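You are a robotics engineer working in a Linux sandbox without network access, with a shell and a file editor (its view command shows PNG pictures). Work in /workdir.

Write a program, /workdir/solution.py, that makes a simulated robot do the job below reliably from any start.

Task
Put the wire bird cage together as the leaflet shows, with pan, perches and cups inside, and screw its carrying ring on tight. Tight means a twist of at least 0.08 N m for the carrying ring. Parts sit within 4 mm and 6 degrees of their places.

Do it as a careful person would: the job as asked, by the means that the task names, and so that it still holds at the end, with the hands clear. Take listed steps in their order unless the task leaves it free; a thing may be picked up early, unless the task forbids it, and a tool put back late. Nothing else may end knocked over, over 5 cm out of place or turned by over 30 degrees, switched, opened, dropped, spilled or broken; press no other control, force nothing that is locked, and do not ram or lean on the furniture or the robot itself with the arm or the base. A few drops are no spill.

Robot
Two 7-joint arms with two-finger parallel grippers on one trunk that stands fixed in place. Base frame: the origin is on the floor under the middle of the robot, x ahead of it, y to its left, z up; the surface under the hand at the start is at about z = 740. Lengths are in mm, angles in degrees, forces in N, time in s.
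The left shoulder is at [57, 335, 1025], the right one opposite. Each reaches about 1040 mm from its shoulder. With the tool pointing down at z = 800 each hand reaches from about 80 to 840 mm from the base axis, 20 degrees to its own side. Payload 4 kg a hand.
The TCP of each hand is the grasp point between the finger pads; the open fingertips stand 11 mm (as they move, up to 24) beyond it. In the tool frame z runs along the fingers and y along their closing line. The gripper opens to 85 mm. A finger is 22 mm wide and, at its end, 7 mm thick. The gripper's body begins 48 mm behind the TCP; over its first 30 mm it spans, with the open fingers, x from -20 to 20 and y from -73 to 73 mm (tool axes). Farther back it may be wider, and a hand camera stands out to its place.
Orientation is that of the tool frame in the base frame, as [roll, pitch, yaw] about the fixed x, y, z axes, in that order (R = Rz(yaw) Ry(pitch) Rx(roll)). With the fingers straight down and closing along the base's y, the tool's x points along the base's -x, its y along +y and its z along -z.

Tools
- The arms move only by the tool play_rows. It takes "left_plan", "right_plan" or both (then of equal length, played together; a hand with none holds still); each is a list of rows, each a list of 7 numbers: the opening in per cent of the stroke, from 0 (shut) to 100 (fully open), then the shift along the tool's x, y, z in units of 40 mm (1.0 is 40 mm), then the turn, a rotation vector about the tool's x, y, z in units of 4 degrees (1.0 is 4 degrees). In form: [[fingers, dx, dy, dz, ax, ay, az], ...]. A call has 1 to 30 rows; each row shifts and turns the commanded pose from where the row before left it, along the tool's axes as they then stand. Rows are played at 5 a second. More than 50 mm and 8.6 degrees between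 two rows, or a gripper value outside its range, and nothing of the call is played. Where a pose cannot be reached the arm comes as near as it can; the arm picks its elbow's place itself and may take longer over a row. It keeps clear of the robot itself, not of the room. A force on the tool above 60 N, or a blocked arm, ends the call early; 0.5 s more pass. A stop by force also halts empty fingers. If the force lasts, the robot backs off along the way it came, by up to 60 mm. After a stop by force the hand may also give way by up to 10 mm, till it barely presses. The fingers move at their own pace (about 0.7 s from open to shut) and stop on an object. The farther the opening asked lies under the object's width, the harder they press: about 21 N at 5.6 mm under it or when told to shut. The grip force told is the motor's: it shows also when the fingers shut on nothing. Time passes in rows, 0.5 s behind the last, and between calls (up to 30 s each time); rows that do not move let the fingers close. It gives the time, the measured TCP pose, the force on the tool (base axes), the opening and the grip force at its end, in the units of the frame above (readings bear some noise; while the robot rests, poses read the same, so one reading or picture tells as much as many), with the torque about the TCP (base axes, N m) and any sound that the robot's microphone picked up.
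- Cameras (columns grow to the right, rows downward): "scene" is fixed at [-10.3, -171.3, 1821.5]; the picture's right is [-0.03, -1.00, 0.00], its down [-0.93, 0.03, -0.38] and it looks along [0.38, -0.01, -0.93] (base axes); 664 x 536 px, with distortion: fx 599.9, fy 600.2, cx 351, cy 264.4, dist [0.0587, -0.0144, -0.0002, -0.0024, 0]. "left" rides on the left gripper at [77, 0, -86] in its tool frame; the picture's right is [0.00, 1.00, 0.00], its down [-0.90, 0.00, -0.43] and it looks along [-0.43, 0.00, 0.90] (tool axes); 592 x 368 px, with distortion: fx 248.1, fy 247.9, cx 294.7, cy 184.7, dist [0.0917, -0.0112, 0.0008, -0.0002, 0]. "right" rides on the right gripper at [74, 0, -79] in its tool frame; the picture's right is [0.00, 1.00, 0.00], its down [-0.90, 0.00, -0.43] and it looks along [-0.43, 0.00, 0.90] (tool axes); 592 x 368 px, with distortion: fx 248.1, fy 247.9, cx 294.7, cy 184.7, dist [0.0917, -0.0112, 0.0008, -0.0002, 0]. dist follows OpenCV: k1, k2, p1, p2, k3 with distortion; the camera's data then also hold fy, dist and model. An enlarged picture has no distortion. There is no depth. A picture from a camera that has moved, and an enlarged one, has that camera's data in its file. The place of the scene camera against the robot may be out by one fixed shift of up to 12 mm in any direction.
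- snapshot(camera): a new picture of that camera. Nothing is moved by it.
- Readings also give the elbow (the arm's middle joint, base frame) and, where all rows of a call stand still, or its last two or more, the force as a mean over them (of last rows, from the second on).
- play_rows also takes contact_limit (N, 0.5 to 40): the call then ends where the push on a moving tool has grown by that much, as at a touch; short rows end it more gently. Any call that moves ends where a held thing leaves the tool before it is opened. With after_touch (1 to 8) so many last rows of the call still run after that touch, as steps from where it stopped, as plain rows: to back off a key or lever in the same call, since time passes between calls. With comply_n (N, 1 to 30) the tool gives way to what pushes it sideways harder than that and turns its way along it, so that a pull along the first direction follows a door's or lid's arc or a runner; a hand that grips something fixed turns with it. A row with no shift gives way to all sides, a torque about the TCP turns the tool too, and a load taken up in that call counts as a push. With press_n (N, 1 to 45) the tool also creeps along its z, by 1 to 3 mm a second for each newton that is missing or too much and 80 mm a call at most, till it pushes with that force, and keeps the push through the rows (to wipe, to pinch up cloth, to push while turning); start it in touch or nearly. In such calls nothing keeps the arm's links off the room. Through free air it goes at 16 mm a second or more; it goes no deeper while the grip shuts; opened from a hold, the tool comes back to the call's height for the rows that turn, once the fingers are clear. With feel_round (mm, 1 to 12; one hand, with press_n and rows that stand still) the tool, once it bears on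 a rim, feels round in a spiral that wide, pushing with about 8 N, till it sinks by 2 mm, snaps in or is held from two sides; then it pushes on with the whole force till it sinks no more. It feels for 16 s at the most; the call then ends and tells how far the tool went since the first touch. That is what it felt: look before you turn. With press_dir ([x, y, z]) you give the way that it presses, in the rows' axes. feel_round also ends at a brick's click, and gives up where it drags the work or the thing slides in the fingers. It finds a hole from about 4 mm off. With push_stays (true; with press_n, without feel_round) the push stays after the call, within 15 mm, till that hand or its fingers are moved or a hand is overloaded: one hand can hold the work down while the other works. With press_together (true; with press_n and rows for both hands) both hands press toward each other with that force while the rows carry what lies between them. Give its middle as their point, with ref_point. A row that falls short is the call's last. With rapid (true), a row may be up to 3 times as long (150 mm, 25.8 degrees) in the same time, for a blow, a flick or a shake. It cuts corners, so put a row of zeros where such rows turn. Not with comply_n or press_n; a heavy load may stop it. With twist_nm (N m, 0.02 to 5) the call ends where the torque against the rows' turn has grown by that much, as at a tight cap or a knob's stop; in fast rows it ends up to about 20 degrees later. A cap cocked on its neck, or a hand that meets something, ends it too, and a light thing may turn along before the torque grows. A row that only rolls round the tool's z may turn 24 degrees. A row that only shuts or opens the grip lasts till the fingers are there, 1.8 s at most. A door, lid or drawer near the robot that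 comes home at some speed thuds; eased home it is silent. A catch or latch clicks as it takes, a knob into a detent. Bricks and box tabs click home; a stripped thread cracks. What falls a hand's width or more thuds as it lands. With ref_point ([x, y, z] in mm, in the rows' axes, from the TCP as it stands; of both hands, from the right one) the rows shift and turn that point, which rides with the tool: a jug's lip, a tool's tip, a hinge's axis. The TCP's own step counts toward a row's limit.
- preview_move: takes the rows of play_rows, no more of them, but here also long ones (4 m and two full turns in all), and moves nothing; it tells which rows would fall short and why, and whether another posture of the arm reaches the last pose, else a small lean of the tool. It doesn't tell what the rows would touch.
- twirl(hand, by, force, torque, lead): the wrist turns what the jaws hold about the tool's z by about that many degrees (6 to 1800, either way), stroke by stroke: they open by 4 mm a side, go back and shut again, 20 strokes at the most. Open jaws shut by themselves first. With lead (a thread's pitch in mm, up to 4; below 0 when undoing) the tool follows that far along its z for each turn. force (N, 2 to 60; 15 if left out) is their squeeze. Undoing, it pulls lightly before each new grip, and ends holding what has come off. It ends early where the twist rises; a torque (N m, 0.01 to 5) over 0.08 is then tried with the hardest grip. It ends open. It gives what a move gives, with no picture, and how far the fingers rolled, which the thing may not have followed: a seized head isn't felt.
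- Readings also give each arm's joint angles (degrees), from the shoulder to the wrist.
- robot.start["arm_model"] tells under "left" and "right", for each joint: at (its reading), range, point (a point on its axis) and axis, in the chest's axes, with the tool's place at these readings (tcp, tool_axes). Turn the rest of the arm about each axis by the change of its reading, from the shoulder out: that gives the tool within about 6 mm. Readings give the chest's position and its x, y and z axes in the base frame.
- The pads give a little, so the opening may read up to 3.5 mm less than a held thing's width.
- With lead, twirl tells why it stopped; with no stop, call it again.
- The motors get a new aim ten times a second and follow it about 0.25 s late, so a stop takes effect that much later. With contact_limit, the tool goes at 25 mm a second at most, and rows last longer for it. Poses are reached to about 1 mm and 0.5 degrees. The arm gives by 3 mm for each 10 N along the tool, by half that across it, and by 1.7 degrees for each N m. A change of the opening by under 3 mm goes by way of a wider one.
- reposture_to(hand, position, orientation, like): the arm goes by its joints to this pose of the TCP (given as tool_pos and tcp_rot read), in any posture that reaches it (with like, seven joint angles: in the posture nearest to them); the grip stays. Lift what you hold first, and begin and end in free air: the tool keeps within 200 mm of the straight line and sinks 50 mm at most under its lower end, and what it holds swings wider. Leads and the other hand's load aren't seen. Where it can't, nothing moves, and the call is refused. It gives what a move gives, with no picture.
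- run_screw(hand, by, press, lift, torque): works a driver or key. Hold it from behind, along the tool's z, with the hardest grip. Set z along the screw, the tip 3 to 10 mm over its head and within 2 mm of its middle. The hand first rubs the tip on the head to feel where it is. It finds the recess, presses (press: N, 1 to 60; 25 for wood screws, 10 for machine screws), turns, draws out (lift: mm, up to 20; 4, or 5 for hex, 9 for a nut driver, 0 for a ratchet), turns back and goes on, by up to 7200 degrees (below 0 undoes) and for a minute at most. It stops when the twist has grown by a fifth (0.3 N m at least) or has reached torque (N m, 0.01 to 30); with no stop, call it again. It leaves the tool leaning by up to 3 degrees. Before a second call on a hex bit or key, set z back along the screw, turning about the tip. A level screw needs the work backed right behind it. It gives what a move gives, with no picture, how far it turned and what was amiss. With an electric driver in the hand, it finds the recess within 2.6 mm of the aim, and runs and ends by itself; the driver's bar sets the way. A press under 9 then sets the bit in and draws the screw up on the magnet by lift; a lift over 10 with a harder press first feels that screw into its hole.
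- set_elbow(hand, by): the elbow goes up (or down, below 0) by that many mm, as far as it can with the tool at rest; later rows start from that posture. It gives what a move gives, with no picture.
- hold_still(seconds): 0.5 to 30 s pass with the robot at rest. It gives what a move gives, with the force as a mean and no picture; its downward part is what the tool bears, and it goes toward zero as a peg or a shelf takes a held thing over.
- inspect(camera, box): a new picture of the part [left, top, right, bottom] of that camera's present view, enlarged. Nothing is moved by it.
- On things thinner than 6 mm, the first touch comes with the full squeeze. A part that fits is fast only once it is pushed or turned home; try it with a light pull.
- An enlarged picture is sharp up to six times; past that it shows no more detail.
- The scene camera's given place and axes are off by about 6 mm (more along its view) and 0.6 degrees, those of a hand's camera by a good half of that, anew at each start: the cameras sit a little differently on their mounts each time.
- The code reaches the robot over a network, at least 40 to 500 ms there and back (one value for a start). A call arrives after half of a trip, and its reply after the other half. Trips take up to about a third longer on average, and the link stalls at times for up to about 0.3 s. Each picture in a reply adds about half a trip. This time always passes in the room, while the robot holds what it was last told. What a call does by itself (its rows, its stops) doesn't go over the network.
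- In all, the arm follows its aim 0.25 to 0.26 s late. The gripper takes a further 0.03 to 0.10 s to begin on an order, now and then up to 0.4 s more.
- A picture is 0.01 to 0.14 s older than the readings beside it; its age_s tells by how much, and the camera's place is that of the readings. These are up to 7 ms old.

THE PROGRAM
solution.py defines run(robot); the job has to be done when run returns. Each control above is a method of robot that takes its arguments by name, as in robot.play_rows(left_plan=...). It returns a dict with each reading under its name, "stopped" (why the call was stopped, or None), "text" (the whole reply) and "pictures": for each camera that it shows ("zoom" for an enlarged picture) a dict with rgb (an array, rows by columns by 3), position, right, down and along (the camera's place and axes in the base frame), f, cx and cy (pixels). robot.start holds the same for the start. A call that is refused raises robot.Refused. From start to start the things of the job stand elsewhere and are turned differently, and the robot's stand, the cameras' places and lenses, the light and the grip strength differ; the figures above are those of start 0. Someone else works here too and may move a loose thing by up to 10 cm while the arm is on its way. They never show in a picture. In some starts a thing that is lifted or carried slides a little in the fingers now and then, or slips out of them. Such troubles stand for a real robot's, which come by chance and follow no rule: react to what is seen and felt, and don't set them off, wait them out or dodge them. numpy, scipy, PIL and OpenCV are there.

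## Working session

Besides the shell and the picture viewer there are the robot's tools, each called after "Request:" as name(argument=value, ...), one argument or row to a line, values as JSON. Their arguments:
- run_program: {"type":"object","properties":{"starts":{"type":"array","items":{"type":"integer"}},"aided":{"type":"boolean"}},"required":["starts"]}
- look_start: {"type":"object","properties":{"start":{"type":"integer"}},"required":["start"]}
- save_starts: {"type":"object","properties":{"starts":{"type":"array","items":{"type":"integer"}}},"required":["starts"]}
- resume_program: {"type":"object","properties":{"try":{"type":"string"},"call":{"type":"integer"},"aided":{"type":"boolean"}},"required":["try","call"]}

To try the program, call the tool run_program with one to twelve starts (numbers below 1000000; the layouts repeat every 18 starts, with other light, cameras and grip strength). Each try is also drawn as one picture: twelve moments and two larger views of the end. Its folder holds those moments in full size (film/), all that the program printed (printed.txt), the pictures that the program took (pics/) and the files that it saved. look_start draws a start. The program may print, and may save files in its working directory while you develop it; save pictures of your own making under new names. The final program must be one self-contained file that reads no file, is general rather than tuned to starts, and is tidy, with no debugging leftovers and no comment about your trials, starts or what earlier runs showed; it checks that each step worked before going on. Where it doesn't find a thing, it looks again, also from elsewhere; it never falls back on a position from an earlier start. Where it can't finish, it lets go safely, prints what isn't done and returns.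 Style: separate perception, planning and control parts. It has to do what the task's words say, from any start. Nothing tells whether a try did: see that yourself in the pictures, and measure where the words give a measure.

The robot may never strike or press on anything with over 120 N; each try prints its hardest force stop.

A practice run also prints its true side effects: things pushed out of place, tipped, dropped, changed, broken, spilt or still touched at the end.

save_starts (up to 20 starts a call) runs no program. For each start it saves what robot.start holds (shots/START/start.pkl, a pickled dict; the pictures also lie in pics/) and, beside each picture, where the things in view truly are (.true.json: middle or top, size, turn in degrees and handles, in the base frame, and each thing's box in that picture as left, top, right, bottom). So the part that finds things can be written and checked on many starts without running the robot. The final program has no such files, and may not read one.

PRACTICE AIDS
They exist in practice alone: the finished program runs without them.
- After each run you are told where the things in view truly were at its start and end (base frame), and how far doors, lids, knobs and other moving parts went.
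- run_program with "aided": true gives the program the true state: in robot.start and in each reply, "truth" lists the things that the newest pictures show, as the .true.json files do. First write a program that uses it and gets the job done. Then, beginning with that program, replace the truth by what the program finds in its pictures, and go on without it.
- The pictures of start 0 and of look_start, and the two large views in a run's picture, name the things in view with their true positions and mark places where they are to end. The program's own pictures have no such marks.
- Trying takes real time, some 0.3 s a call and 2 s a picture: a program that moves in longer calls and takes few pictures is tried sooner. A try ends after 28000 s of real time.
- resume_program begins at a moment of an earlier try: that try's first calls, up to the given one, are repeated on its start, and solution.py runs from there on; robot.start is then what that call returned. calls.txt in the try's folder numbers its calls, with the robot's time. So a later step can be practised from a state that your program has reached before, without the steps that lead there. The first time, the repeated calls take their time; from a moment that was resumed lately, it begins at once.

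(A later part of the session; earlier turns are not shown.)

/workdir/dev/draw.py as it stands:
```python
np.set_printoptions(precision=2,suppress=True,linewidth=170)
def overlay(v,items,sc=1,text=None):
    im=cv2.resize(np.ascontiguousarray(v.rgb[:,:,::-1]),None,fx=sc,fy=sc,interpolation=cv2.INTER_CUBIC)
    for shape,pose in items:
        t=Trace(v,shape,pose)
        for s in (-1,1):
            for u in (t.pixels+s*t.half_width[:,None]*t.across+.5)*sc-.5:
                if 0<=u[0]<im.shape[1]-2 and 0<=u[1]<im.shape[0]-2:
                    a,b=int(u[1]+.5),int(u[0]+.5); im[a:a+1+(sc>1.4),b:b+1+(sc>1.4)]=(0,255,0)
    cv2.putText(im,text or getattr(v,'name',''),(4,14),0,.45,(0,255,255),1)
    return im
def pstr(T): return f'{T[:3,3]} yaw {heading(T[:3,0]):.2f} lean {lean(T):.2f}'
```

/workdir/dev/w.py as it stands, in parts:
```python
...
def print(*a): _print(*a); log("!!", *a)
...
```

View /workdir/runs/046_start207/film.png

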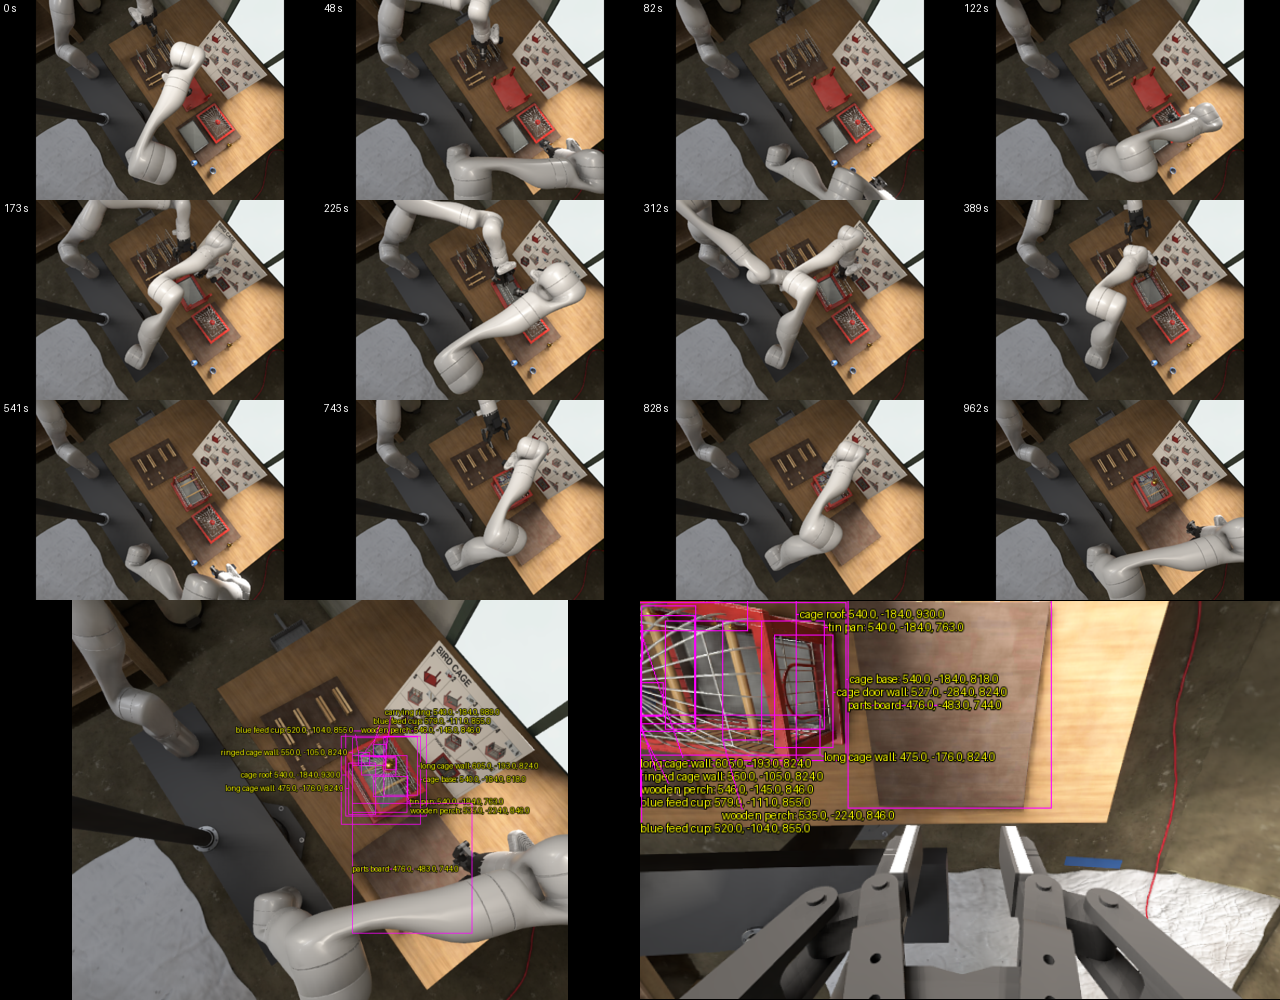

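```bash
cd /workdir && wc -l src/* && cat src/i_job.py
```

```text
    89 src/a_geometry.py
   297 src/b_shapes.py
   206 src/c_fitting.py
   195 src/d_spotting.py
   303 src/e_planning.py
   244 src/f_control.py
   292 src/g_cell.py
   193 src/h_choosing.py
   497 src/i_job.py
  2316 total
# ----------------------------------------------------------------------------
# Control: taking parts and setting them into the cage
# ----------------------------------------------------------------------------

TIGHT = 0.2                             # N m, well over the twist that is asked for
RING_WEIGHT, ROOF_WEIGHT = 0.45, 1.3    # N


class Handler:
    """Carries out one plan. `origin` is a pose at which the part can be put down again."""

    def __init__(self, cell, plan):
        self.cell, self.plan, self.origin, self.setbacks = cell, plan, plan.part.pose @ plan.stance, 0
        self.arm, self.part, self.recipe = plan.arm, plan.part, plan.recipe

    def pick(self):
        """Takes the part from where it rests, or from the other hand."""
        cell, arm, part, grip = self.cell, self.arm, self.part, self.plan.grip
        part.pose, arm.clear_opening = part.pose @ self.plan.stance, grip.opening
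        cell.travel(arm, standoff(arm, grip, part.pose @ grip.pose), opening=grip.opening)
        cell.refine(arm, part)
        goal = part.pose @ grip.pose
        arm.aim = arm.pose
        arm.play(stride(arm.pose, goal @ shift(z=-POISE), step=25), grip.opening, comply_n=STIFF)
        arm.nudge(goal @ shift(z=-POISE), [(0, 0, 15)], min(1.5, (grip.opening - grip.width) / 6))
        if arm.feel(goal[:3, 3] - arm.pose[:3, 3], 4) and apart(arm.pose, goal)[0] > 6:
            raise Lost(part, "cannot be got at")
        if carry(goal, [0, 0, fingertip(grip.width)])[2] < lowest(part.shape, part.pose) + 3 and lean(part.pose) > 45:
            arm.press(2.5, [arm.aim] * 5)
        arm.grasp(part, grip.width)

    def lift(self):
        self.cell.back_off(self.arm)

    def look_at_load(self):
        """Corrects how the part lies in the hand, unless it is a wall that the hand's camera sees edge-on."""
        arm, shape = self.arm, self.part.shape
        if not shape.fittings or abs((inverse(arm.grip) @ arm.mount)[1, 3]) > 30:
            view = arm.look(carry(arm.held, shape.corners), 15)
            with contextlib.suppress(Trouble):
                self.cell.find_load(arm, [view], leeway((1.5, 0.7, 1.5, 1, 2, 1), inverse(arm.grip)))

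    def offer(self):
        """Holds the part out for the other hand."""
        self.cell.travel(self.arm, self.plan.stage @ inverse(self.arm.grip))
        self.look_at_load()
        self.part.pose = self.arm.held

    def let_go(self):
        arm = self.arm
        arm.release(self.plan.grip.opening)
        arm.slide(-STANDOFF * arm.pose[:3, 2])

    def put_down(self, pose):
        """Lowers the part till it stands at about that pose, and lets go."""
        arm = self.arm
        self.cell.travel(arm, shift(z=45) @ pose @ inverse(arm.grip))
        self.look_at_load()
        arm.nudge(shift(z=36) @ pose @ inverse(arm.grip), carry(arm.grip, self.recipe.spots), 1)
        if not arm.feel(-Z * 48, 2.5):
            raise Trouble(f"the {self.part.name} finds nothing to stand on")
        if self.part.shape.fittings and arm.held[2, 3] > pose[2, 3] + 15:
            arm.press(4, [arm.aim] * 3, feel_round=4)
        arm.press(2.5, [arm.aim] * 4)
        self.part.pose = shift(z=pose[2, 3] - arm.held[2, 3]) @ arm.held
        self.let_go()

    def seat_pose(self):
        return self.cell.base.pose @ self.plan.seat

    def height(self):
        """Of the held part over its seat."""
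        return self.arm.held[2, 3] - self.seat_pose()[2, 3]

    def astray(self):
        """Whether a spot of the held part lies well beside its place."""
        offsets = carry(self.arm.held, self.recipe.spots) - carry(self.seat_pose(), self.recipe.spots)
        return np.linalg.norm(offsets[:, :2], axis=1).max() > 3.5

    def line_up(self, height, tolerance):
        if self.awkward():
            raise Trouble(f"the {self.part.name} has slid in the fingers")
        goal = shift(z=height) @ self.seat_pose() @ inverse(self.arm.grip)
        self.arm.nudge(goal, carry(self.arm.grip, self.recipe.spots), tolerance)

    def post_watcher(self, unlike=None):
        """Brings the other hand to where it sees the part enter, if it can from well beside the direction `unlike`."""
        arm, place = self.arm, self.seat_pose()
        facing, entry = heading(place[:3, 0]), place @ shift(z=self.recipe.entry + 5)

        def liking(outward):
            sameness = 0 if unlike is None else max(32 - angle_between(outward, unlike), 0) / 5
            return (abs(wrapped(heading(outward) - facing, 180)) / 45 - 1.2) ** 2 + sameness

        elevations = (22, 28, 35) if self.part.shape in (ROOF, RING) else (35, 42, 28, 20)
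        self.cell.face(arm.other, entry[:3, 3], (350, 320, 390, 430), elevations, liking,
                       [arm.pose, place @ inverse(arm.grip)], carry(entry, self.recipe.spots))

    def measure(self):
        """Looks how the held part and the base lie."""
        cell, arm, shape = self.cell, self.arm, self.part.shape
        part_points, base_points = carry(arm.held, shape.corners), carry(cell.base.pose, BASE.corners)
        if self.recipe.watched:
            part_view = base_view = arm.other.look(np.vstack([part_points, base_points]))
        else:
            part_view, base_view = arm.look(part_points), arm.look(base_points)
        cell.find_load(arm, [part_view], leeway(self.recipe.slack, inverse(arm.grip)))
        cell.find_base([base_view], [(arm.held, shape)])

    def check_facing(self):
        """Makes sure that the held wall's hooks or rings are on its inner side."""
        arm, shape = self.arm, self.part.shape
        view = arm.other.look(np.vstack([carry(arm.held @ spin, shape.fittings.corners) for spin in spins(2)]), 5)
        front, back = both_ways([view], shape, arm.held, self.cell.obstacles())
        if back > max(front + 0.15, GOOD_FIT):
            arm.grip, self.origin = arm.grip @ turn(Z, 180), self.origin @ turn(Z, 180)
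            raise Trouble(f"the {self.part.name} faces the wrong way")

    def close_views(self):
        """The other hand's views of the part's spots over their places, from two sides if it gets there."""
        arm, watcher = self.arm, self.arm.other
        entry = self.seat_pose() @ shift(z=self.recipe.entry)

        def look():
            return [watcher.look([carry(arm.held, spot), carry(entry, spot)], 25) for spot in self.recipe.spots]

        views = look()
        with contextlib.suppress(NoWay):
            self.post_watcher(unlike=-(watcher.pose @ watcher.mount)[:3, 2])
            views += look()
        return views

    def triangulate(self):
        """Measures the part against the base from close by."""
        cell, arm, views = self.cell, self.arm, self.close_views()
        cell.find_load(arm, views, leeway((2, 2, 2, 0.6, 0.6, 0.6)))
        cell.find_base(views, [(arm.held, self.part.shape)])

    def awkward(self):
        """Whether the part has slid so far in the fingers that the hand cannot take it to its seat."""
        cell, arm = self.cell, self.arm
        if self.plan.seat is None or cell.base.pose is None or apart(inverse(arm.grip), self.plan.grip.pose)[1] < 5:
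            return False
        hand = Mover(arm.reach, hand_shape(round(arm.gap)).skin, cell.obstacles(), cell.table)
        poses = [shift(z=height) @ self.seat_pose() @ inverse(arm.grip) for height in (0, 30, 60)]
        return any(hand.room(pose) < 0 or np.isinf(arm.reach.strain(pose)) for pose in poses)

    def lower(self):
        """Takes the lined-up part down to its seat. Returns whether it got there."""
        arm, entry, slides = self.arm, self.recipe.entry, self.part.shape.fittings is not None
        touched = arm.feel(-Z * (self.height() - (entry - 12 if slides else 1)), 3)
        if touched and self.recipe.watched and self.height() > entry - 4:
            arm.press(4, [arm.aim] * 3, feel_round=2)
            self.measure()
        if slides:
            if self.height() > entry - 5 or self.astray():
                return False
            arm.slide(-Z * (self.height() - 22))
            arm.feel(-Z * (self.height() - 2), 6)
        arm.press(4, [arm.aim] * 6)
        if self.recipe.proud <= self.height() < 15 or self.astray():
            self.measure()
        return self.height() < self.recipe.proud and not self.astray()

    def leave(self):
        """Lets go of the part in its seat and takes the hand up out of the cage."""
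        arm, part, recipe = self.arm, self.part, self.recipe
        part.seat, part.pose = self.plan.seat, self.seat_pose()
        arm.slide(1.5 * Z)
        arm.release(self.plan.grip.width + recipe.release)
        height = self.cell.base.pose[2, 3] + POST_TOP + (60 if recipe.watched else 100)
        arm.slide(Z * max(height - arm.pose[2, 3], 45))

    def set_in(self):
        cell, arm, recipe, part = self.cell, self.arm, self.recipe, self.part
        clear = hover(recipe, self.plan.seat)
        ready = recipe.entry + 7 if recipe.watched else clear - 12
        for attempt in range(3):
            if attempt == 0 or recipe.peek:
                cell.travel(arm, shift(z=clear) @ self.seat_pose() @ inverse(arm.grip) @ shift(-recipe.peek))
            if attempt == 0 and recipe.watched:
                self.post_watcher()
            self.measure()
            if attempt == 0 and part.shape in (LONG_WALL, RINGED_WALL):
                self.check_facing()
            if recipe.watched:
                if self.height() > clear - 20:
                    self.line_up(clear - 15, 1.2 if part.shape is PAN else 2)
                if part.shape is PAN:
                    arm.feel(Z * (ready - self.height()), 3)
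                self.triangulate()
            self.line_up(ready, recipe.play)
            if self.lower():
                break
            arm.slide(Z * (ready - self.height()))
        else:
            raise Trouble(f"the {part.name} does not go in")
        self.leave()


class PanHandler(Handler):
    """Nothing guides the pan. Once it stands it is looked at from above and, if need be, shifted to the middle."""

    def leave(self):
        for _ in range(2):
            held_at = self.arm.pose
            super().leave()
            offset = self.off_middle()
            if np.linalg.norm(offset) < 1.8:
                return
            self.shift_back(held_at, offset)
        super().leave()

    def off_middle(self):
        """How far the pan stands beside its place. A pan that does not show well there is left to the check."""
        cell = self.cell
        view = self.arm.look(carry(cell.base.pose, BASE.corners))
        cell.find_base([view])
        seat = self.seat_pose()
        fit = locate([view], PAN, seat, resting(seat, 3, 0.5, 0.3, 1.5), cell.obstacles(self.part))
        return (fit.pose - seat)[:3, 3] * (1, 1, 0) * (fit.quality >= SURE_FIT)

    def shift_back(self, held_at, offset):
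        """Takes the pan again with the hand where it let go, and sets it down less that offset."""
        arm, pan, grip = self.arm, self.part, self.plan.grip
        pan.seat, pan.pose = None, shift(*offset) @ pan.pose
        arm.slide((held_at - arm.pose)[:3, 3] + POISE * Z, grip.opening)
        arm.nudge(shift(z=POISE) @ held_at, [(0, 0, 15)], 0.8)
        arm.feel((held_at - arm.pose)[:3, 3], 4)
        arm.grasp(pan, grip.width)
        arm.slide(3 * Z)
        arm.nudge(shift(*(3 * Z - offset)) @ held_at, [(0, 0, 0)], 0.5)
        arm.press(4, [arm.aim] * 6)


class RingHandler(Handler):
    """Screws the carrying ring onto the roof's stud. Once it has caught the thread, lifting it would lift the roof."""

    def on_stud(self):
        offset = (inverse(self.cell.one(ROOF).pose @ shift(z=HUB_TOP)) @ self.arm.held)[:3, 3]
        return np.hypot(*offset[:2]) < 6 and abs(offset[2]) < self.recipe.entry + 5

    def lift(self):
        if not self.on_stud():
            super().lift()

    def find_roof(self, views):
        """Corrects the cage's pose from views of its roof."""
        roof = self.cell.one(ROOF)
        fit = locate(views, ROOF, roof.pose, resting(roof.pose, 2, 2, 0.2, 0.5), [(self.arm.held, RING)])
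        if fit.quality < FAIR_FIT:
            raise Lost(self.cell.base)
        self.cell.set_base(fit.pose @ inverse(roof.seat))

    def over_stud(self):
        """Lines the ring up over the stud, turned so that the wrist has a half turn in hand."""
        cell, arm = self.cell, self.arm
        self.plan.seat = min(self.recipe.places[0], key=lambda seat: max(
            abs(arm.reach.roll(cell.base.pose @ seat @ turn(Z, -angle) @ inverse(arm.grip))) for angle in (0, 90, 180)))
        cell.travel(arm, shift(z=28) @ self.seat_pose() @ inverse(arm.grip))
        self.post_watcher()
        cell.find_base([arm.other.look(carry(cell.base.pose, BASE.corners))])
        views = self.close_views()
        cell.find_load(arm, views, leeway(self.recipe.slack, inverse(arm.grip)))
        self.find_roof(views)
        cell.park(arm.other)
        self.line_up(15, self.recipe.play)

    def start_thread(self):
        """Sets the ring on the stud and gives it a first half turn. If it has not sunk, a light pull tries it."""
        arm, sunk = self.arm, self.recipe.entry - 1.3
        arm.feel(-Z * 14, 3)
        arm.press(5, [arm.aim] * 4)
        if self.height() > sunk:
            arm.press(4, [arm.aim] * 3, feel_round=2)
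        self.half_turn()
        if self.height() > sunk:
            arm.nudge(shift(z=4) @ arm.pose, [(0, 0, 0)], 2)
            if arm.weigh() < RING_WEIGHT + ROOF_WEIGHT / 2:
                raise Trouble("the carrying ring does not catch the thread")
            arm.feel(-Z * 8, 3)
        self.grip_anew(arm.held[:2, 3])

    def turned(self, angles):
        """Tool poses that turn the ring inward by these angles."""
        return [self.arm.aim @ self.arm.grip @ turn(Z, -angle) @ inverse(self.arm.grip) for angle in angles]

    def half_turn(self):
        """Turns the ring on by half a turn, or till it is tight. Returns whether it is."""
        arm, begun = self.arm, heading(self.arm.held[:3, 0])
        for _ in range(12):
            left = 180 - (begun - heading(arm.held[:3, 0]) + 20) % 360 + 20
            if arm.moment[2] >= TIGHT or (left < 8 and arm.moment[2] < TIGHT / 2):
                break
            if arm.moment[2] >= TIGHT / 2 or arm.press(5, self.turned(np.arange(left, 0, -8)[::-1]), twist_nm=0.15):
                arm.press(5, self.turned((1, 2, 2, 2)))
        return arm.moment[2] >= TIGHT

    def grip_anew(self, axis):
        """Lets go of the ring, rolls the wrist back by half a turn and takes the ring again from straight above."""
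        arm, ring, grip = self.arm, self.part, self.plan.grip
        ring.pose = level(*axis, arm.held[2, 3], heading(arm.held[:3, 0]) + 180)
        arm.release(50)
        arm.play(self.turned(np.linspace(0, -180, 24)[1:]))
        arm.nudge(ring.pose @ grip.pose, [(0, 0, 15)], 1)
        arm.grasp(ring, grip.width)

    def tighten(self):
        axis, start = self.arm.held[:2, 3], self.height()
        for strokes in range(24):
            if self.half_turn() and self.height() < self.recipe.entry / 2:
                return
            if strokes > 5 and start - self.height() < 1:
                break
            self.grip_anew(axis)
        raise Trouble("the carrying ring does not run home")

    def set_in(self):
        arm, ring = self.arm, self.part
        if not self.on_stud():
            self.over_stud()
            self.start_thread()
        try:
            self.tighten()
        finally:
            if arm.load:
                ring.pose = arm.held
                arm.release(40)
        ring.seat = inverse(self.cell.base.pose) @ ring.pose
        arm.slide(Z * 70)


class BaseHandler(Handler):
    """Drags the base over the table instead of lifting it."""

    def lift(self):
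        try:
            self.arm.slide((self.plan.stage - self.arm.held)[:3, 3])
        finally:
            self.part.pose = self.arm.held
            self.let_go()
        raise Lost(self.part, "had to be drawn back within reach")


def handler_for(cell, plan):
    return {PAN: PanHandler, RING: RingHandler, BASE: BaseHandler}.get(plan.part.shape, Handler)(cell, plan)


# ----------------------------------------------------------------------------
# The job
# ----------------------------------------------------------------------------

MOST_SETBACKS = 9


class Job:
    """Goes through the leaflet's steps, checks each part and starts over with it after a setback."""

    def __init__(self, robot):
        self.cell = Cell(robot)
        self.scout, self.planner, self.handler = Scout(self.cell), Planner(self.cell), None

    def take(self, tasks):
        for _, part in tasks:
            if part.pose is None:
                self.scout.find(part)
        self.handler = handler_for(self.cell, self.planner.choose(tasks))
        self.handler.pick()
        self.handler.lift()

    def hand_over(self):
        giver = self.handler
        giver.offer()
        plan = self.planner.takeover(giver.recipe, giver.part, giver.part.pose, giver.arm, giver.arm.pose)
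        if not np.isfinite(plan.cost):
            raise NoWay(f"the other hand cannot take the {plan.part.name}")
        taker = handler_for(self.cell, plan)
        taker.pick()
        self.handler, taker.origin = taker, self.planner.refuge(plan.part, plan.arm)
        giver.let_go()

    def deliver(self):
        handler, plan = self.handler, self.handler.plan
        if plan.seat is not None:
            handler.set_in()
        elif plan.grip.aloft:
            self.hand_over()
        else:
            handler.put_down(plan.stage)

    def check(self):
        """Makes sure that the part which was just let go sits in its place."""
        cell, handler, part = self.cell, self.handler, self.handler.part
        arm = handler.arm.other if handler.recipe.watched and part.shape is not PAN else handler.arm
        corners = carry(part.pose, part.shape.corners)

        # Nothing but its weight holds the pan, so it has to be measured; the others are either in or out.
        spread, aside, enough = ((4, 0.5, 0.3, 2), 2.8, 0.75) if part.shape is PAN else ((1.5, 2, 1, 1), 3.8, FAIR_FIT)

        def sits(views):
            fit = locate(views, part.shape, part.pose, resting(part.pose, *spread), cell.obstacles(part))
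            offset = fit.pose[:3, 3] - part.pose[:3, 3]
            return (fit.quality >= enough and np.hypot(*offset[:2]) < aside and abs(offset[2]) < 5
                    and apart(fit.pose, part.pose)[1] < 5)

        views = [] if handler.recipe.watched else [arm.look(corners)]
        if part.shape is not RING:
            views.append(arm.look(np.vstack([corners, carry(cell.base.pose, BASE.corners)])))
        if not ((part.shape is RING or cell.sees_base(views[-1:])) and sits(views)):
            close, wide = self.scout.study([corners, carry(cell.base.pose, BASE.corners)], 350)
            cell.find_base(wide)
            if not sits(close):
                part.seat = None
                raise Lost(part, "does not sit in its place")
        self.handler = None

    def recover(self):
        """Gets the hands clear. A part that keeps giving trouble is put down, to be taken in another way."""
        cell, handler = self.cell, self.handler
        for arm in sorted(cell.arms, key=lambda arm: arm.load is not None):
            if arm.load is None and arm.gap < arm.clear_opening - 2:
                arm.fingers(arm.clear_opening)
            cell.back_off(arm)
        if handler and handler.arm.load:
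            handler.setbacks += 1
            if handler.setbacks > 2:
                self.planner.shun(handler.plan, 1.5)
            if handler.setbacks > 2 or handler.awkward():
                handler.put_down(handler.origin)

    def advance(self, tasks):
        if self.cell.base.pose is None:
            self.scout.find(self.cell.base)
        elif self.handler and self.handler.arm.load:
            self.deliver()
        elif self.handler and self.handler.part.seat is not None:
            self.check()
        else:
            self.handler = None
            self.take(tasks)

    def persist(self, action, finished):
        """Repeats an action till its aim is reached, recovering from what goes wrong."""
        setbacks, troubled = 0, False
        while not finished():
            try:
                if troubled:
                    troubled = False
                    self.recover()
                action()
            except Trouble as trouble:
                print(f"Setback: {trouble}.")
                setbacks, troubled = setbacks + 1, True
                if setbacks > MOST_SETBACKS:
                    raise
                if self.handler and not self.handler.arm.load:
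                    self.planner.shun(self.handler.plan, 0.4 if isinstance(trouble, Lost) else 1.5)

    def step(self, *recipes):
        def tasks():
            return [(recipe, part) for recipe in recipes for part in self.cell.all(recipe.shape) if part.seat is None]
        self.persist(lambda: self.advance(tasks()), lambda: not tasks() and self.handler is None)

    def assemble(self):
        cell = self.cell
        for arm in cell.arms:
            arm.calibrate()
        self.persist(self.scout.survey, lambda: self.scout.surveyed)
        self.step(pan_recipe())
        self.step(wall_recipe(LONG_WALL, (0, 2)))
        self.step(*map(wall_recipe, (DOOR_WALL, RINGED_WALL), self.planner.ends()))
        self.step(perch_recipe())
        self.step(cup_recipe(cell.one(RINGED_WALL).seat))
        self.step(roof_recipe())
        self.step(ring_recipe())

    def stand_down(self):
        """Puts down what is still held and takes the hands away."""
        for arm in self.cell.arms:
            if arm.load:
                with contextlib.suppress(Trouble):
                    self.cell.back_off(arm)
                    self.handler.put_down(self.handler.origin)
            with contextlib.suppress(Trouble):
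                self.cell.back_off(arm)
                self.cell.park(arm)


def run(robot):
    job = Job(robot)
    try:
        job.assemble()
    except Trouble as trouble:
        left = [thing.name for thing in job.cell.things
                if thing.seat is None and thing.shape not in (BASE, RACK, LEAFLET)]
        print(f"Giving up because {trouble}. Not fitted: {', '.join(left) or 'nothing, but the last check is open'}.")
    job.stand_down()
```

```bash
cd /workdir && cat src/b_shapes.py | sed -n 1,297p
```

```text
# ----------------------------------------------------------------------------
# Perception: the shapes of the kit's parts and of the hand
# ----------------------------------------------------------------------------

class Shape:
    """A rigid thing as the camera sees it: edges, wires, boxes and a body of revolution about z.

    `lines` are rows of two ends and a wire radius (0 for a plain edge); `boxes` and the
    `profile` of (radius, height) pairs are opaque; `bulk` are the boxes that a hand must avoid;
    `vague` are more lines, which help to spot the thing but not to measure it; a wall's
    `fittings` are the shape of the wires that tell its kind and its sides apart.
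    """

    def __init__(self, lines=(), boxes=(), profile=(), bulk=None, vague=(), fittings=None):
        self.fittings = fittings
        self.lines, self.vague = (np.array(rows, float).reshape(-1, 7) for rows in (lines, vague))
        self.boxes = np.array(boxes, float).reshape(-1, 2, 3)
        self.profile = np.array(profile, float).reshape(-1, 2)
        ends = np.vstack([self.lines[:, :3] - self.lines[:, 6:], self.lines[:, 3:6] + self.lines[:, 6:],
                          self.boxes.reshape(-1, 3), np.reshape([] if bulk is None else bulk, (-1, 3)),
                          *(np.c_[side * self.profile[:, [0, 0]], self.profile[:, 1]] for side in (-1, 1))])
        self.low, self.high = ends.min(0), ends.max(0)
        self.middle, self.radius = (self.low + self.high) / 2, np.linalg.norm(self.high - self.low) / 2
        self.corners = np.array(list(itertools.product(*zip(self.low, self.high))))
        self.bulk = np.array([(self.low, self.high)] if bulk is None else bulk, float)

    @cached_property
    def skin(self):
        """Points all over the faces of the bulk."""
        points = []
        for low, high in self.bulk:
            grid = np.stack(np.meshgrid(*(np.linspace(a, b, 2 + int((b - a) // 16)) for a, b in zip(low, high))), -1)
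            points.append(grid[((grid == low) | (grid == high)).any(-1)])
        return np.vstack(points)

    def distance(self, points):
        """How far the nearest of the points is from the bulk (negative inside)."""
        beyond = np.maximum(self.bulk[:, 0, None] - points, points - self.bulk[:, 1, None])
        return (np.linalg.norm(np.maximum(beyond, 0), axis=-1) + np.minimum(beyond.max(-1), 0)).min()

    def flanks(self, eye):
        """The straight sides of the body of revolution, as seen from `eye`."""
        lines = []
        for (r0, z0), (r1, z1) in zip(self.profile, self.profile[1:]):
            if z1 - z0 < 4:
                continue
            cosine = (r0 + (r1 - r0) * (eye[2] - z0) / (z1 - z0)) / max(np.hypot(*eye[:2]), 1e-6)
            if abs(cosine) < 1:
                for angle in np.arctan2(eye[1], eye[0]) + np.array([-1, 1]) * np.arccos(cosine):
                    c, s = np.cos(angle), np.sin(angle)
                    lines.append((r0 * c, r0 * s, z0, r1 * c, r1 * s, z1, 0))
        return np.array(lines).reshape(-1, 7)

    def outline(self, eye, spacing, roughly=False):
        """Points, directions and wire radii along all lines that `eye` can see."""
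        vague = self.vague if roughly else self.vague[:0]
        lines = np.vstack([vague, self.lines, self.flanks(eye)])
        spans = lines[:, 3:6] - lines[:, :3]
        ends = np.cumsum(np.linalg.norm(spans, axis=1))
        walked = np.arange(spacing / 2, ends[-1], spacing)
        index = np.searchsorted(ends, walked)
        tangents = unit(spans)[index]
        points = lines[index, 3:6] - tangents * (ends[index] - walked)[:, None]
        seen = (index < len(vague)) | ~self.hides(points, eye)
        return points[seen], tangents[seen], lines[index, 6][seen]

    def hides(self, points, eye):
        """Which points have an opaque part of this shape between them and `eye`."""
        way = eye - points
        way = np.where(abs(way) < 1e-9, 1e-9, way)
        hidden = np.zeros(len(points), bool)
        for low, high in self.boxes:
            first, second = (low + 0.1 - points) / way, (high - 0.1 - points) / way
            enter, leave = np.minimum(first, second).max(1), np.maximum(first, second).min(1)
            hidden |= (leave > np.maximum(enter, 0)) & (enter < 1)
        if len(self.profile):
            radii, heights = self.profile.T
            size = max(np.ptp(heights), radii.max())
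            nearest = np.maximum(((np.array([0, 0, heights.mean()]) - points) * unit(way)).sum(1) - 1.2 * size, 0)
            steps = nearest[:, None] + np.r_[0.5, 1, np.linspace(2, 2.4 * size, 16)]
            probes = points[:, None] + unit(way)[:, None] * steps[..., None]
            wall = np.interp(probes[..., 2], heights, radii)
            between = (probes[..., 2] > heights[0] + 0.1) & (probes[..., 2] < heights[-1] - 0.1)
            hidden |= (between & (np.hypot(probes[..., 0], probes[..., 1]) < wall - 0.15)).any(1)
        return hidden


def chain(points, radius=0.0):
    return [(*a, *b, radius) for a, b in zip(points, points[1:])]


def loop(points, radius=0.0):
    return chain([*points, points[0]], radius)


def arc(radius, first, last, steps, pose=SAME):
    angles = np.radians(np.linspace(first, last, steps + 1))
    return list(carry(pose, np.c_[np.cos(angles), np.sin(angles), 0 * angles] * radius))


def circle(radius, pose=SAME, wire=0.0):
    return chain(arc(radius, 0, 360, 36, pose), wire)


def box(xs, ys, zs):
    return tuple(zip(sorted(xs), sorted(ys), sorted(zs)))


def centred(half_x, half_y, zs):
    return box((-half_x, half_x), (-half_y, half_y), zs)


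def lid(of_box, wire=0.0):
    """The four upper edges of a box."""
    (x0, y0, _), (x1, y1, z) = of_box
    return loop([(x0, y0, z), (x1, y0, z), (x1, y1, z), (x0, y1, z)], wire)


# The base's frame: origin under its middle, x along its length.
FLOOR_Z = 14.0
POST_TOP, POST_WIDTH = 156.0, 15.8
WALL_AT = (100.0, 70.0)

# A wall's frame: origin in the middle of its lower edge, x along it, y toward the inside of the cage.
WALL_HEIGHT, WIRE, BAR, BAR_PITCH = 140.0, 1.5, 0.8, 13.32
HOOK_X, HOOK_Y, PERCH_Z = 40.0, 7.8, 91.0
HOLDER_X, HOLDER_Y, HOLDER_Z = 30.0, 22.7, 100.0

CUP_RADIUS, CUP_STEP, CUP_HEIGHT = 18.5, 16.0, 32.0
NUT_RADIUS, NUT_HEIGHT, LOOP_Z = 12.0, 12.0, 31.0
HUB_RADIUS, HUB_TOP, STUD_TOP = 12.5, 76.0, 85.0
PAN_HALF, PAN_HEIGHT = (90.3, 60.2), 18.0
BOARD_TOP = 9.0


def base_shape():
    """The plate with four posts; each post has a slot toward either neighbour."""
    plate = centred(117.1, 87.1, (0, FLOOR_Z - 0.9))
    lines, boxes, bulk = lid(plate), [plate], [plate]
    inner, bottom, slot, outer = -POST_WIDTH / 2, -3.45, 2.12, POST_WIDTH / 2
    section = np.array([(outer, outer), (inner, outer), (inner, slot), (bottom, slot), (bottom, -slot),
                        (inner, -slot), (inner, inner), (-slot, inner), (-slot, bottom), (slot, bottom),
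                        (slot, inner), (outer, inner)])
    blocks = np.array([(bottom, outer, bottom, outer), (inner, bottom, slot, outer), (slot, outer, inner, bottom),
                       (inner, -slot, inner, -slot), (inner, outer, inner, outer)])
    for sides in itertools.product((-1, 1), repeat=2):
        corners = (section + WALL_AT) * sides
        lines += loop([(x, y, POST_TOP) for x, y in corners])
        lines += [(x, y, FLOOR_Z + 20, x, y, POST_TOP - 2, 0) for x, y in corners[[0, 1, 2, 5, 6, 7, 10, 11]]]
        *pieces, post = (box((block[:2] + WALL_AT[0]) * sides[0], (block[2:] + WALL_AT[1]) * sides[1],
                             (FLOOR_Z, POST_TOP)) for block in blocks)
        boxes += pieces
        bulk.append(post)
    return Shape(lines, boxes, bulk=bulk)


def wall_shape(half_width, fittings):
    """A wire frame with upright bars, two rails and the wires of its fittings."""
    end, top, bars = half_width - WIRE, WALL_HEIGHT - WIRE, int(half_width / 14)
    lines = loop([(-end, 0, WIRE), (end, 0, WIRE), (end, 0, top), (-end, 0, top)], WIRE)
    lines += [(x, 0, 4, x, 0, top - 3, BAR) for x in BAR_PITCH * np.arange(-bars, bars + 1)]
    lines += [(3 - end, 0, z, end - 3, 0, z, 1.05) for z in (30, 100)]
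    extra = Shape(fittings)
    return Shape(lines + fittings, bulk=[centred(half_width, WIRE, (0, WALL_HEIGHT)), (extra.low, extra.high)],
                 fittings=extra)


def hook_wires():
    bend = [(-9.5, 0, 11), *arc(6.8, 180, 360, 6, turn(X, 90)), (9.5, 0, 11)]
    return [line for x in (-HOOK_X, HOOK_X) for line in chain(list(carry(shift(x, HOOK_Y, PERCH_Z + 1), bend)), 1.0)]


def holder_wires():
    return [line for x in (-HOLDER_X, HOLDER_X) for line in circle(17, shift(x, HOLDER_Y, HOLDER_Z), 1.0)]


def door_wires():
    return loop([(33.4, 0, 30), *arc(33.4, 0, 180, 12, shift(z=79.8) @ turn(X, 90)), (-33.4, 0, 30)], 1.9)


def roof_shape():
    """A frame with a dome of wires that meet under the hub."""
    rim = 9.7
    outer, inner = centred(110.9, 80.9, (0, rim)), centred(96.8, 66.8, (0, rim))
    lines = lid(outer) + lid(inner) + lid(centred(110.9, 80.9, (0, 0))) + lid(centred(73.8, 51.7, (0, 42.1)), 0.9)
    lines += circle(HUB_RADIUS, shift(z=HUB_TOP)) + circle(17, shift(z=57.8))
    dome = [(99, 69, 31), (88, 61, 43), (74, 52, 51), (52, 36, 58), (13, 13, STUD_TOP)]
    boxes = [box((-110.9, 110.9), (side * 66.8, side * 80.9), (0, rim)) for side in (-1, 1)]
    boxes += [box((side * 96.8, side * 110.9), (-80.9, 80.9), (0, rim)) for side in (-1, 1)]
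    return Shape(lines, boxes, [(17, 54), (17, 57.8), (HUB_RADIUS, 57.8), (HUB_RADIUS, HUB_TOP)],
                 [outer] + [centred(x, y, (0, z)) for x, y, z in dome])


def pan_shape():
    corner = 6.0
    rim = [point for k, sides in enumerate([(1, 1), (-1, 1), (-1, -1), (1, -1)]) for point in
           arc(corner, 90 * k, 90 * k + 90, 3, shift(*np.multiply(np.subtract(PAN_HALF, corner), sides), PAN_HEIGHT))]
    x, y = np.subtract(PAN_HALF, 1)
    floor, upright = centred(x, y, (0, 1)), (0, PAN_HEIGHT)
    sides = [solid for side in (-1, 1) for solid in (box((-x, x), (side * y, side * (y + 1)), upright),
                                                     box((side * x, side * (x + 1)), (-y, y), upright))]
    return Shape(loop(rim), [floor, *sides], bulk=[floor, *sides], vague=lid(floor))


def cup_shape():
    lines = circle(10.8) + circle(CUP_RADIUS, shift(z=CUP_STEP))
    lines += circle(CUP_RADIUS, shift(z=CUP_HEIGHT)) + circle(16.1, shift(z=CUP_HEIGHT))
    return Shape(lines, profile=[(10.8, 0), (14.7, 8), (14.7, CUP_STEP), (CUP_RADIUS, CUP_STEP),
                                 (CUP_RADIUS, CUP_HEIGHT)])


def ring_shape():
    """A knurled nut under a loop that stands in its x-z plane."""
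    lines = circle(NUT_RADIUS) + circle(NUT_RADIUS, shift(z=NUT_HEIGHT))
    lines += circle(16, shift(z=LOOP_Z) @ turn(X, 90), 2.2)
    return Shape(lines, profile=[(NUT_RADIUS, 0), (NUT_RADIUS, NUT_HEIGHT), (5, 15)])


def perch_shape():
    """A rod along z, with its origin in the middle."""
    return Shape(circle(5, shift(z=-67)) + circle(5, shift(z=67)), profile=[(5, -67), (5, 67)])


RACK_SLOTS = (-115.0, -40.0, 55.4, 125.5)
RACK_MIDDLE = -35.0
RACK_PERCHES = (72.0, 115.0)
LYING = turn(X, 90)
RACK_PLACES = [*(shift(RACK_MIDDLE, y, BOARD_TOP) @ turn(X, -5) for y in RACK_SLOTS),
               *(shift(x, -80, 24) @ LYING for x in RACK_PERCHES)]


def rack_shape():
    """The board with a pair of rails for each wall and two cradles for each perch."""
    board = centred(140, 165, (0, BOARD_TOP))
    rails = [box((RACK_MIDDLE - 55, RACK_MIDDLE + 55), (y + 2.45 * side, y + 11 * side), (BOARD_TOP, 31))
             for y in RACK_SLOTS for side in (-1, 1)]
    cradles = [box((x - 10, x + 10), (y - 5, y + 5), (BOARD_TOP, 26)) for x in RACK_PERCHES for y in (-35, -125)]
    return Shape([line for solid in [board] + rails for line in lid(solid)], [board] + rails,
                 bulk=[board] + rails + cradles)


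def leaflet_shape():
    """A sheet that leans back on its stand, with the lines between its pictures."""
    half, sheet = 210.0, shift(0, -96.5, 2) @ turn(X, 63.1)
    strokes = [[(-half, 191), (-half, 0), (half, 0), (half, 191)], [(-half, 101), (half, 101)],
               [(-half, 191), (half, 191)], [(0, 0), (0, 191)], *([(x, 101), (x, 191)] for x in (-99.5, 99.5))]
    lines = [line for stroke in strokes for line in chain(list(carry(sheet, [(x, y, 0) for x, y in stroke])))]
    steps = carry(sheet, np.outer(np.linspace(0, 295, 7), Y))
    return Shape(lines, bulk=[box((-half, half), (y, 96), (0, z)) for y, z in zip(steps[:, 1], steps[1:, 2])])


BASE, ROOF, PAN, CUP = base_shape(), roof_shape(), pan_shape(), cup_shape()
RING, PERCH, RACK, LEAFLET = ring_shape(), perch_shape(), rack_shape(), leaflet_shape()
LONG_WALL = wall_shape(95.85, hook_wires())
RINGED_WALL = wall_shape(65.85, holder_wires())
DOOR_WALL = wall_shape(65.85, door_wires())

FULL_GAP = 85.0


def fingertip(gap):
    """How far the fingertips stand beyond the TCP at an opening."""
    return np.sqrt(57.5 ** 2 - (gap / 2 - 5.7) ** 2) - 33.1


def pads_shape():
    """The edges of the open finger pads that the hand's own camera sees, in the tool frame."""
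    tip, root, lines = 8.7, -28.7, []
    for side in (-1, 1):
        face, seam, back = side * 42.55, side * 44.03, side * 49.07
        lines += [(8, face, tip, -8, face, tip, 0), (-10.92, face, tip - 3, -10.92, face, root + 4, 0)]
        lines += [(10.92, y, tip - 5, 10.92, y, root + 2, 0) for y in (seam, back)]
        lines += [(10.92, seam, z, 10.92, back, z, 0) for z in (tip - 3.43, root)]
    return Shape(lines)


PADS = pads_shape()


@lru_cache(maxsize=None)
def hand_shape(gap):
    """The gripper, its camera and the wrist, in the tool frame."""
    half, tip = gap / 2, fingertip(gap)
    solids = [centred(40, 44, (-135, -80)), box((-58, -30), (-16, 16), (-135, -74)), centred(48, 48, (-355, -125))]
    knuckle, crank = np.array([half + 32, tip - 48]), np.array([max(half + 32, 65), -61 - 0.28 * gap])
    links = np.linspace(knuckle, crank, 4)
    for side in (-1, 1):
        solids += [box((-11, 11), (side * half, side * (half + 7)), (tip - 40, tip)),
                   box((-7, 7), (side * (half + 7), side * (half + 13)), (tip - 42, tip - 9)),
                   box((-19, 19), (side * half, side * (half + 18)), (tip - 58, tip - 40)),
                   box((-19, 19), (side * max(half - 22, 0), side * (half + 18)), (-98, tip - 56))]
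        solids += [box((-11, 11), (side * half, side * out), (-98, front + 2))
                   for out, front in zip(links[1:, 0], links[:-1, 1])]
    camera = [box((60, 102), (-15, 15), (-112, -72)), box((30, 92), (-47, 47), (-175, -108))]
    return Shape(boxes=solids, bulk=solids + camera)
```

```bash
cd /workdir && sed -n 1,110p runs/046_start206/calls.txt | cut -c1-150; ls runs/046_start206/pics | head -80; ls dev
```

```text
1 0.1 s inspect
2 0.2 s inspect
3 0.3 s preview_move
4 5.9 s play_rows
5 5.9 s inspect
6 6.0 s preview_move
7 8.0 s play_rows
8 8.0 s inspect
9 8.1 s preview_move
10 13.7 s play_rows
11 13.7 s inspect
12 13.8 s preview_move
13 15.8 s play_rows
14 15.8 s inspect
15 15.9 s preview_move
16 19.1 s play_rows
17 19.1 s inspect
18 19.2 s preview_move
19 21.2 s play_rows
20 21.2 s inspect
21 29.3 s preview_move
22 32.0 s play_rows
23 32.1 s inspect
24 32.2 s inspect
25 32.2 s inspect
26 32.3 s inspect
27 32.5 s preview_move
28 35.5 s play_rows
29 35.5 s inspect
30 35.6 s inspect
31 35.7 s inspect
32 35.8 s inspect
33 38.2 s preview_move
34 41.9 s play_rows
35 42.0 s inspect
36 42.1 s inspect
37 42.3 s preview_move
38 48.2 s play_rows
39 48.3 s inspect
40 48.4 s inspect
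41 57.5 s preview_move
42 59.6 s play_rows
43 59.7 s inspect
44 59.9 s preview_move
45 62.8 s play_rows
46 62.9 s inspect
47 65.8 s preview_move
48 67.7 s play_rows
49 67.8 s inspect
50 68.0 s preview_move
51 70.9 s play_rows
52 71.0 s inspect
53 73.9 s preview_move
54 75.4 s play_rows
55 75.5 s inspect
56 75.7 s preview_move
57 78.6 s play_rows
58 78.7 s inspect
59 79.7 s preview_move
60 85.6 s play_rows
61 85.7 s inspect
62 87.1 s play_rows
63 88.8 s play_rows
64 89.9 s play_rows
65 91.5 s play_rows
66 92.1 s preview_move
67 96.5 s play_rows
68 96.7 s preview_move
69 99.4 s play_rows
70 99.4 s inspect
71 100.6 s play_rows
72 106.6 s play_rows
73 106.7 s inspect
74 106.8 s inspect
75 108.5 s preview_move
76 115.1 s play_rows
77 118.9 s play_rows
78 120.3 s set_elbow
79 120.4 s inspect
80 120.4 s inspect
81 121.8 s play_rows
82 123.0 s play_rows
83 140.2 s play_rows
84 140.2 s inspect
85 142.2 s play_rows
86 142.9 s play_rows
87 144.2 s play_rows
88 146.7 s play_rows
89 146.8 s inspect
90 147.0 s inspect
91 147.6 s preview_move
92 154.1 s play_rows
93 157.7 s play_rows
94 157.7 s inspect
95 159.4 s play_rows
96 160.2 s play_rows
97 160.9 s play_rows
98 162.6 s play_rows
99 163.7 s play_rows
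100 165.3 s play_rows
101 165.4 s preview_move
102 168.5 s play_rows
103 168.8 s preview_move
104 173.7 s play_rows
105 174.0 s preview_move
106 177.2 s play_rows
107 177.2 s inspect
108 177.5 s inspect
109 178.5 s play_rows
110 178.6 s inspect
000_left.json
000_left.png
000_right.json
000_right.png
000_scene.json
000_scene.png
001_zoom.json
001_zoom.png
002_zoom.json
002_zoom.png
006_zoom.json
006_zoom.png
009_zoom.json
009_zoom.png
013_zoom.json
013_zoom.png
016_zoom.json
016_zoom.png
020_zoom.json
020_zoom.png
023_zoom.json
023_zoom.png
027_zoom.json
027_zoom.png
028_zoom.json
028_zoom.png
029_zoom.json
029_zoom.png
030_zoom.json
030_zoom.png
034_zoom.json
034_zoom.png
035_zoom.json
035_zoom.png
036_zoom.json
036_zoom.png
037_zoom.json
037_zoom.png
041_zoom.json
041_zoom.png
042_zoom.json
042_zoom.png
046_zoom.json
046_zoom.png
047_zoom.json
047_zoom.png
051_zoom.json
051_zoom.png
055_zoom.json
055_zoom.png
058_zoom.json
058_zoom.png
062_zoom.json
062_zoom.png
066_zoom.json
066_zoom.png
069_zoom.json
069_zoom.png
074_zoom.json
074_zoom.png
085_zoom.json
085_zoom.png
089_zoom.json
089_zoom.png
090_zoom.json
090_zoom.png
096_zoom.json
096_zoom.png
097_zoom.json
097_zoom.png
103_zoom.json
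103_zoom.png
108_zoom.json
108_zoom.png
109_zoom.json
109_zoom.png
115_zoom.json
115_zoom.png
129_zoom.json
129_zoom.png
all3.sh
ba.py
build.sh
cal16.pkl
draw.py
e1.py
e2.py
e3.py
e4.py
ex.py
flip2.py
flipstat.py
hooks.py
js.sh
landstat.py
landstat2.py
layouts.py
lg.sh
lg2.sh
lib.py
lint.py
m1.py
m10.py
m11.py
m12.py
m13.py
m14.py
m15.py
m16.py
m17.py
m18.py
m19.py
m2.py
m20.py
m21.py
m22.py
m23.py
m3.py
m4.py
m5.py
m6.py
m7.py
m8.py
m9.py
mc_plan.py
mc_plan2.py
meas.py
mock.py
mont.py
p.py
panstat.py
par.pkl
pitchstat.py
q1.py
q2.py
q3.py
q4.py
q5.py
q6.py
q7.py
resume.sh
slidestat.py
smoke.py
src_026
src_028
src_031
src_032
src_034
src_036
src_037
src_042
src_045
sw.py
t1.py
t10.py
t11.py
t12.py
t2.py
t3.py
t3n.py
t4.py
t5.py
t6.py
t7.py
t8.py
t9.py
truths.py
v1.py
v2.py
v3.py
v4.py
v5.py
verify.py
w.py
walls16.pkl
x1.py
x2.py
x3.py
x4.py
x5.py
x6.py
x7.py
x_flip.py
x_force.py
x_haul.py
x_nofit.py
x_pan.py
x_pan2.py
x_ring.py
x_ringed.py
x_wall.py
xcommon.py
```

```bash
cd /workdir && cp solution.py dev/solution_046.py && cat dev/resume.sh dev/build.sh && cat > solution.py <<'EOF'
def run(robot):
    r = robot.snapshot(camera="scene")
    for t in r.get("truth", []):
        print(t)
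EOF
```

```text
#!/bin/bash
# dev/resume.sh RUN CALL files... : builds solution.py with the state of that checkpoint embedded
cd /workdir; f=$(ls runs/$1*/state_$2.pkl)
echo "STATE = '$(base64 -w0 $f)'; STATE_CALL = $2" > /tmp/state.py
shift 2; dev/build.sh dev/xcommon.py /tmp/state.py "$@"
#!/bin/bash
# no args: the final program; with args: + dev hooks + given files
cd /workdir
if [ $# -eq 0 ]; then cat src/[a-z]_*.py > solution.py
else cat src/[a-z]_*.py dev/draw.py dev/hooks.py "$@" > solution.py; fi
python3 -c "
import ast;ast.parse(open('solution.py').read())" && python3 -m pyflakes solution.py 2>/dev/null; wc -l solution.py
```

Request:
resume_program(
  try="046_start206",
  call=90,
)

```text
start 206: the program ran to its end; ended at 147 s after 1 calls; force stops 0; side effects: none; picture: runs/047_start206/film.png
truly, at the start (base frame, mm): cage base middle [463.0, -165.0, 818.0], turned 169.0 degrees; tin pan middle [346.0, -440.0, 758.0], turned -93.0 degrees; cage roof middle [518.0, -460.0, 791.0], turned -93.0 degrees; long cage wall middle [550.0, 177.0, 819.0], turned -82.0 degrees; long cage wall middle [481.0, 168.0, 819.0], turned -82.0 degrees; ringed cage wall middle [404.0, 158.0, 817.0], turned -82.0 degrees; cage door wall middle [309.0, 145.0, 819.0], turned -82.0 degrees; wooden perch middle [353.0, 43.0, 764.0], turned -82.0 degrees; blue feed cup middle [245.0, -566.0, 756.0], turned -23.0 degrees; wooden perch middle [358.0, 1.0, 764.0], turned -82.0 degrees; blue feed cup middle [387.0, -648.0, 756.0], turned 55.0 degrees; carrying ring middle [436.0, -706.0, 765.0], turned 39.0 degrees; leaflet middle [770.0, -184.0, 873.0], turned -94.0 degrees; parts board middle [423.0, 125.0, 755.0], turned -82.0 degrees; parts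 board middle [442.0, -481.0, 744.0], turned -93.0 degrees
truly, at the end (base frame, mm): cage base middle [464.0, -167.0, 818.0], turned 168.0 degrees; tin pan middle [465.0, -169.0, 763.0], turned -11.0 degrees; cage roof middle [518.0, -460.0, 791.0], turned -93.0 degrees; long cage wall middle [550.0, 177.0, 819.0], turned -82.0 degrees; long cage wall middle [481.0, 168.0, 819.0], turned -82.0 degrees; ringed cage wall middle [404.0, 158.0, 817.0], turned -82.0 degrees; cage door wall middle [309.0, 145.0, 819.0], turned -82.0 degrees; wooden perch middle [353.0, 43.0, 764.0], turned -82.0 degrees; blue feed cup middle [245.0, -566.0, 756.0], turned -23.0 degrees; wooden perch middle [358.0, 1.0, 764.0], turned -82.0 degrees; blue feed cup middle [387.0, -648.0, 756.0], turned 55.0 degrees; carrying ring middle [436.0, -706.0, 765.0], turned 39.0 degrees; parts board middle [423.0, 125.0, 755.0], turned -82.0 degrees; leaflet middle [770.0, -184.0, 873.0], turned -94.0 degrees; parts board middle [442.0, -481.0, 744.0], turned -93.0 degrees
```

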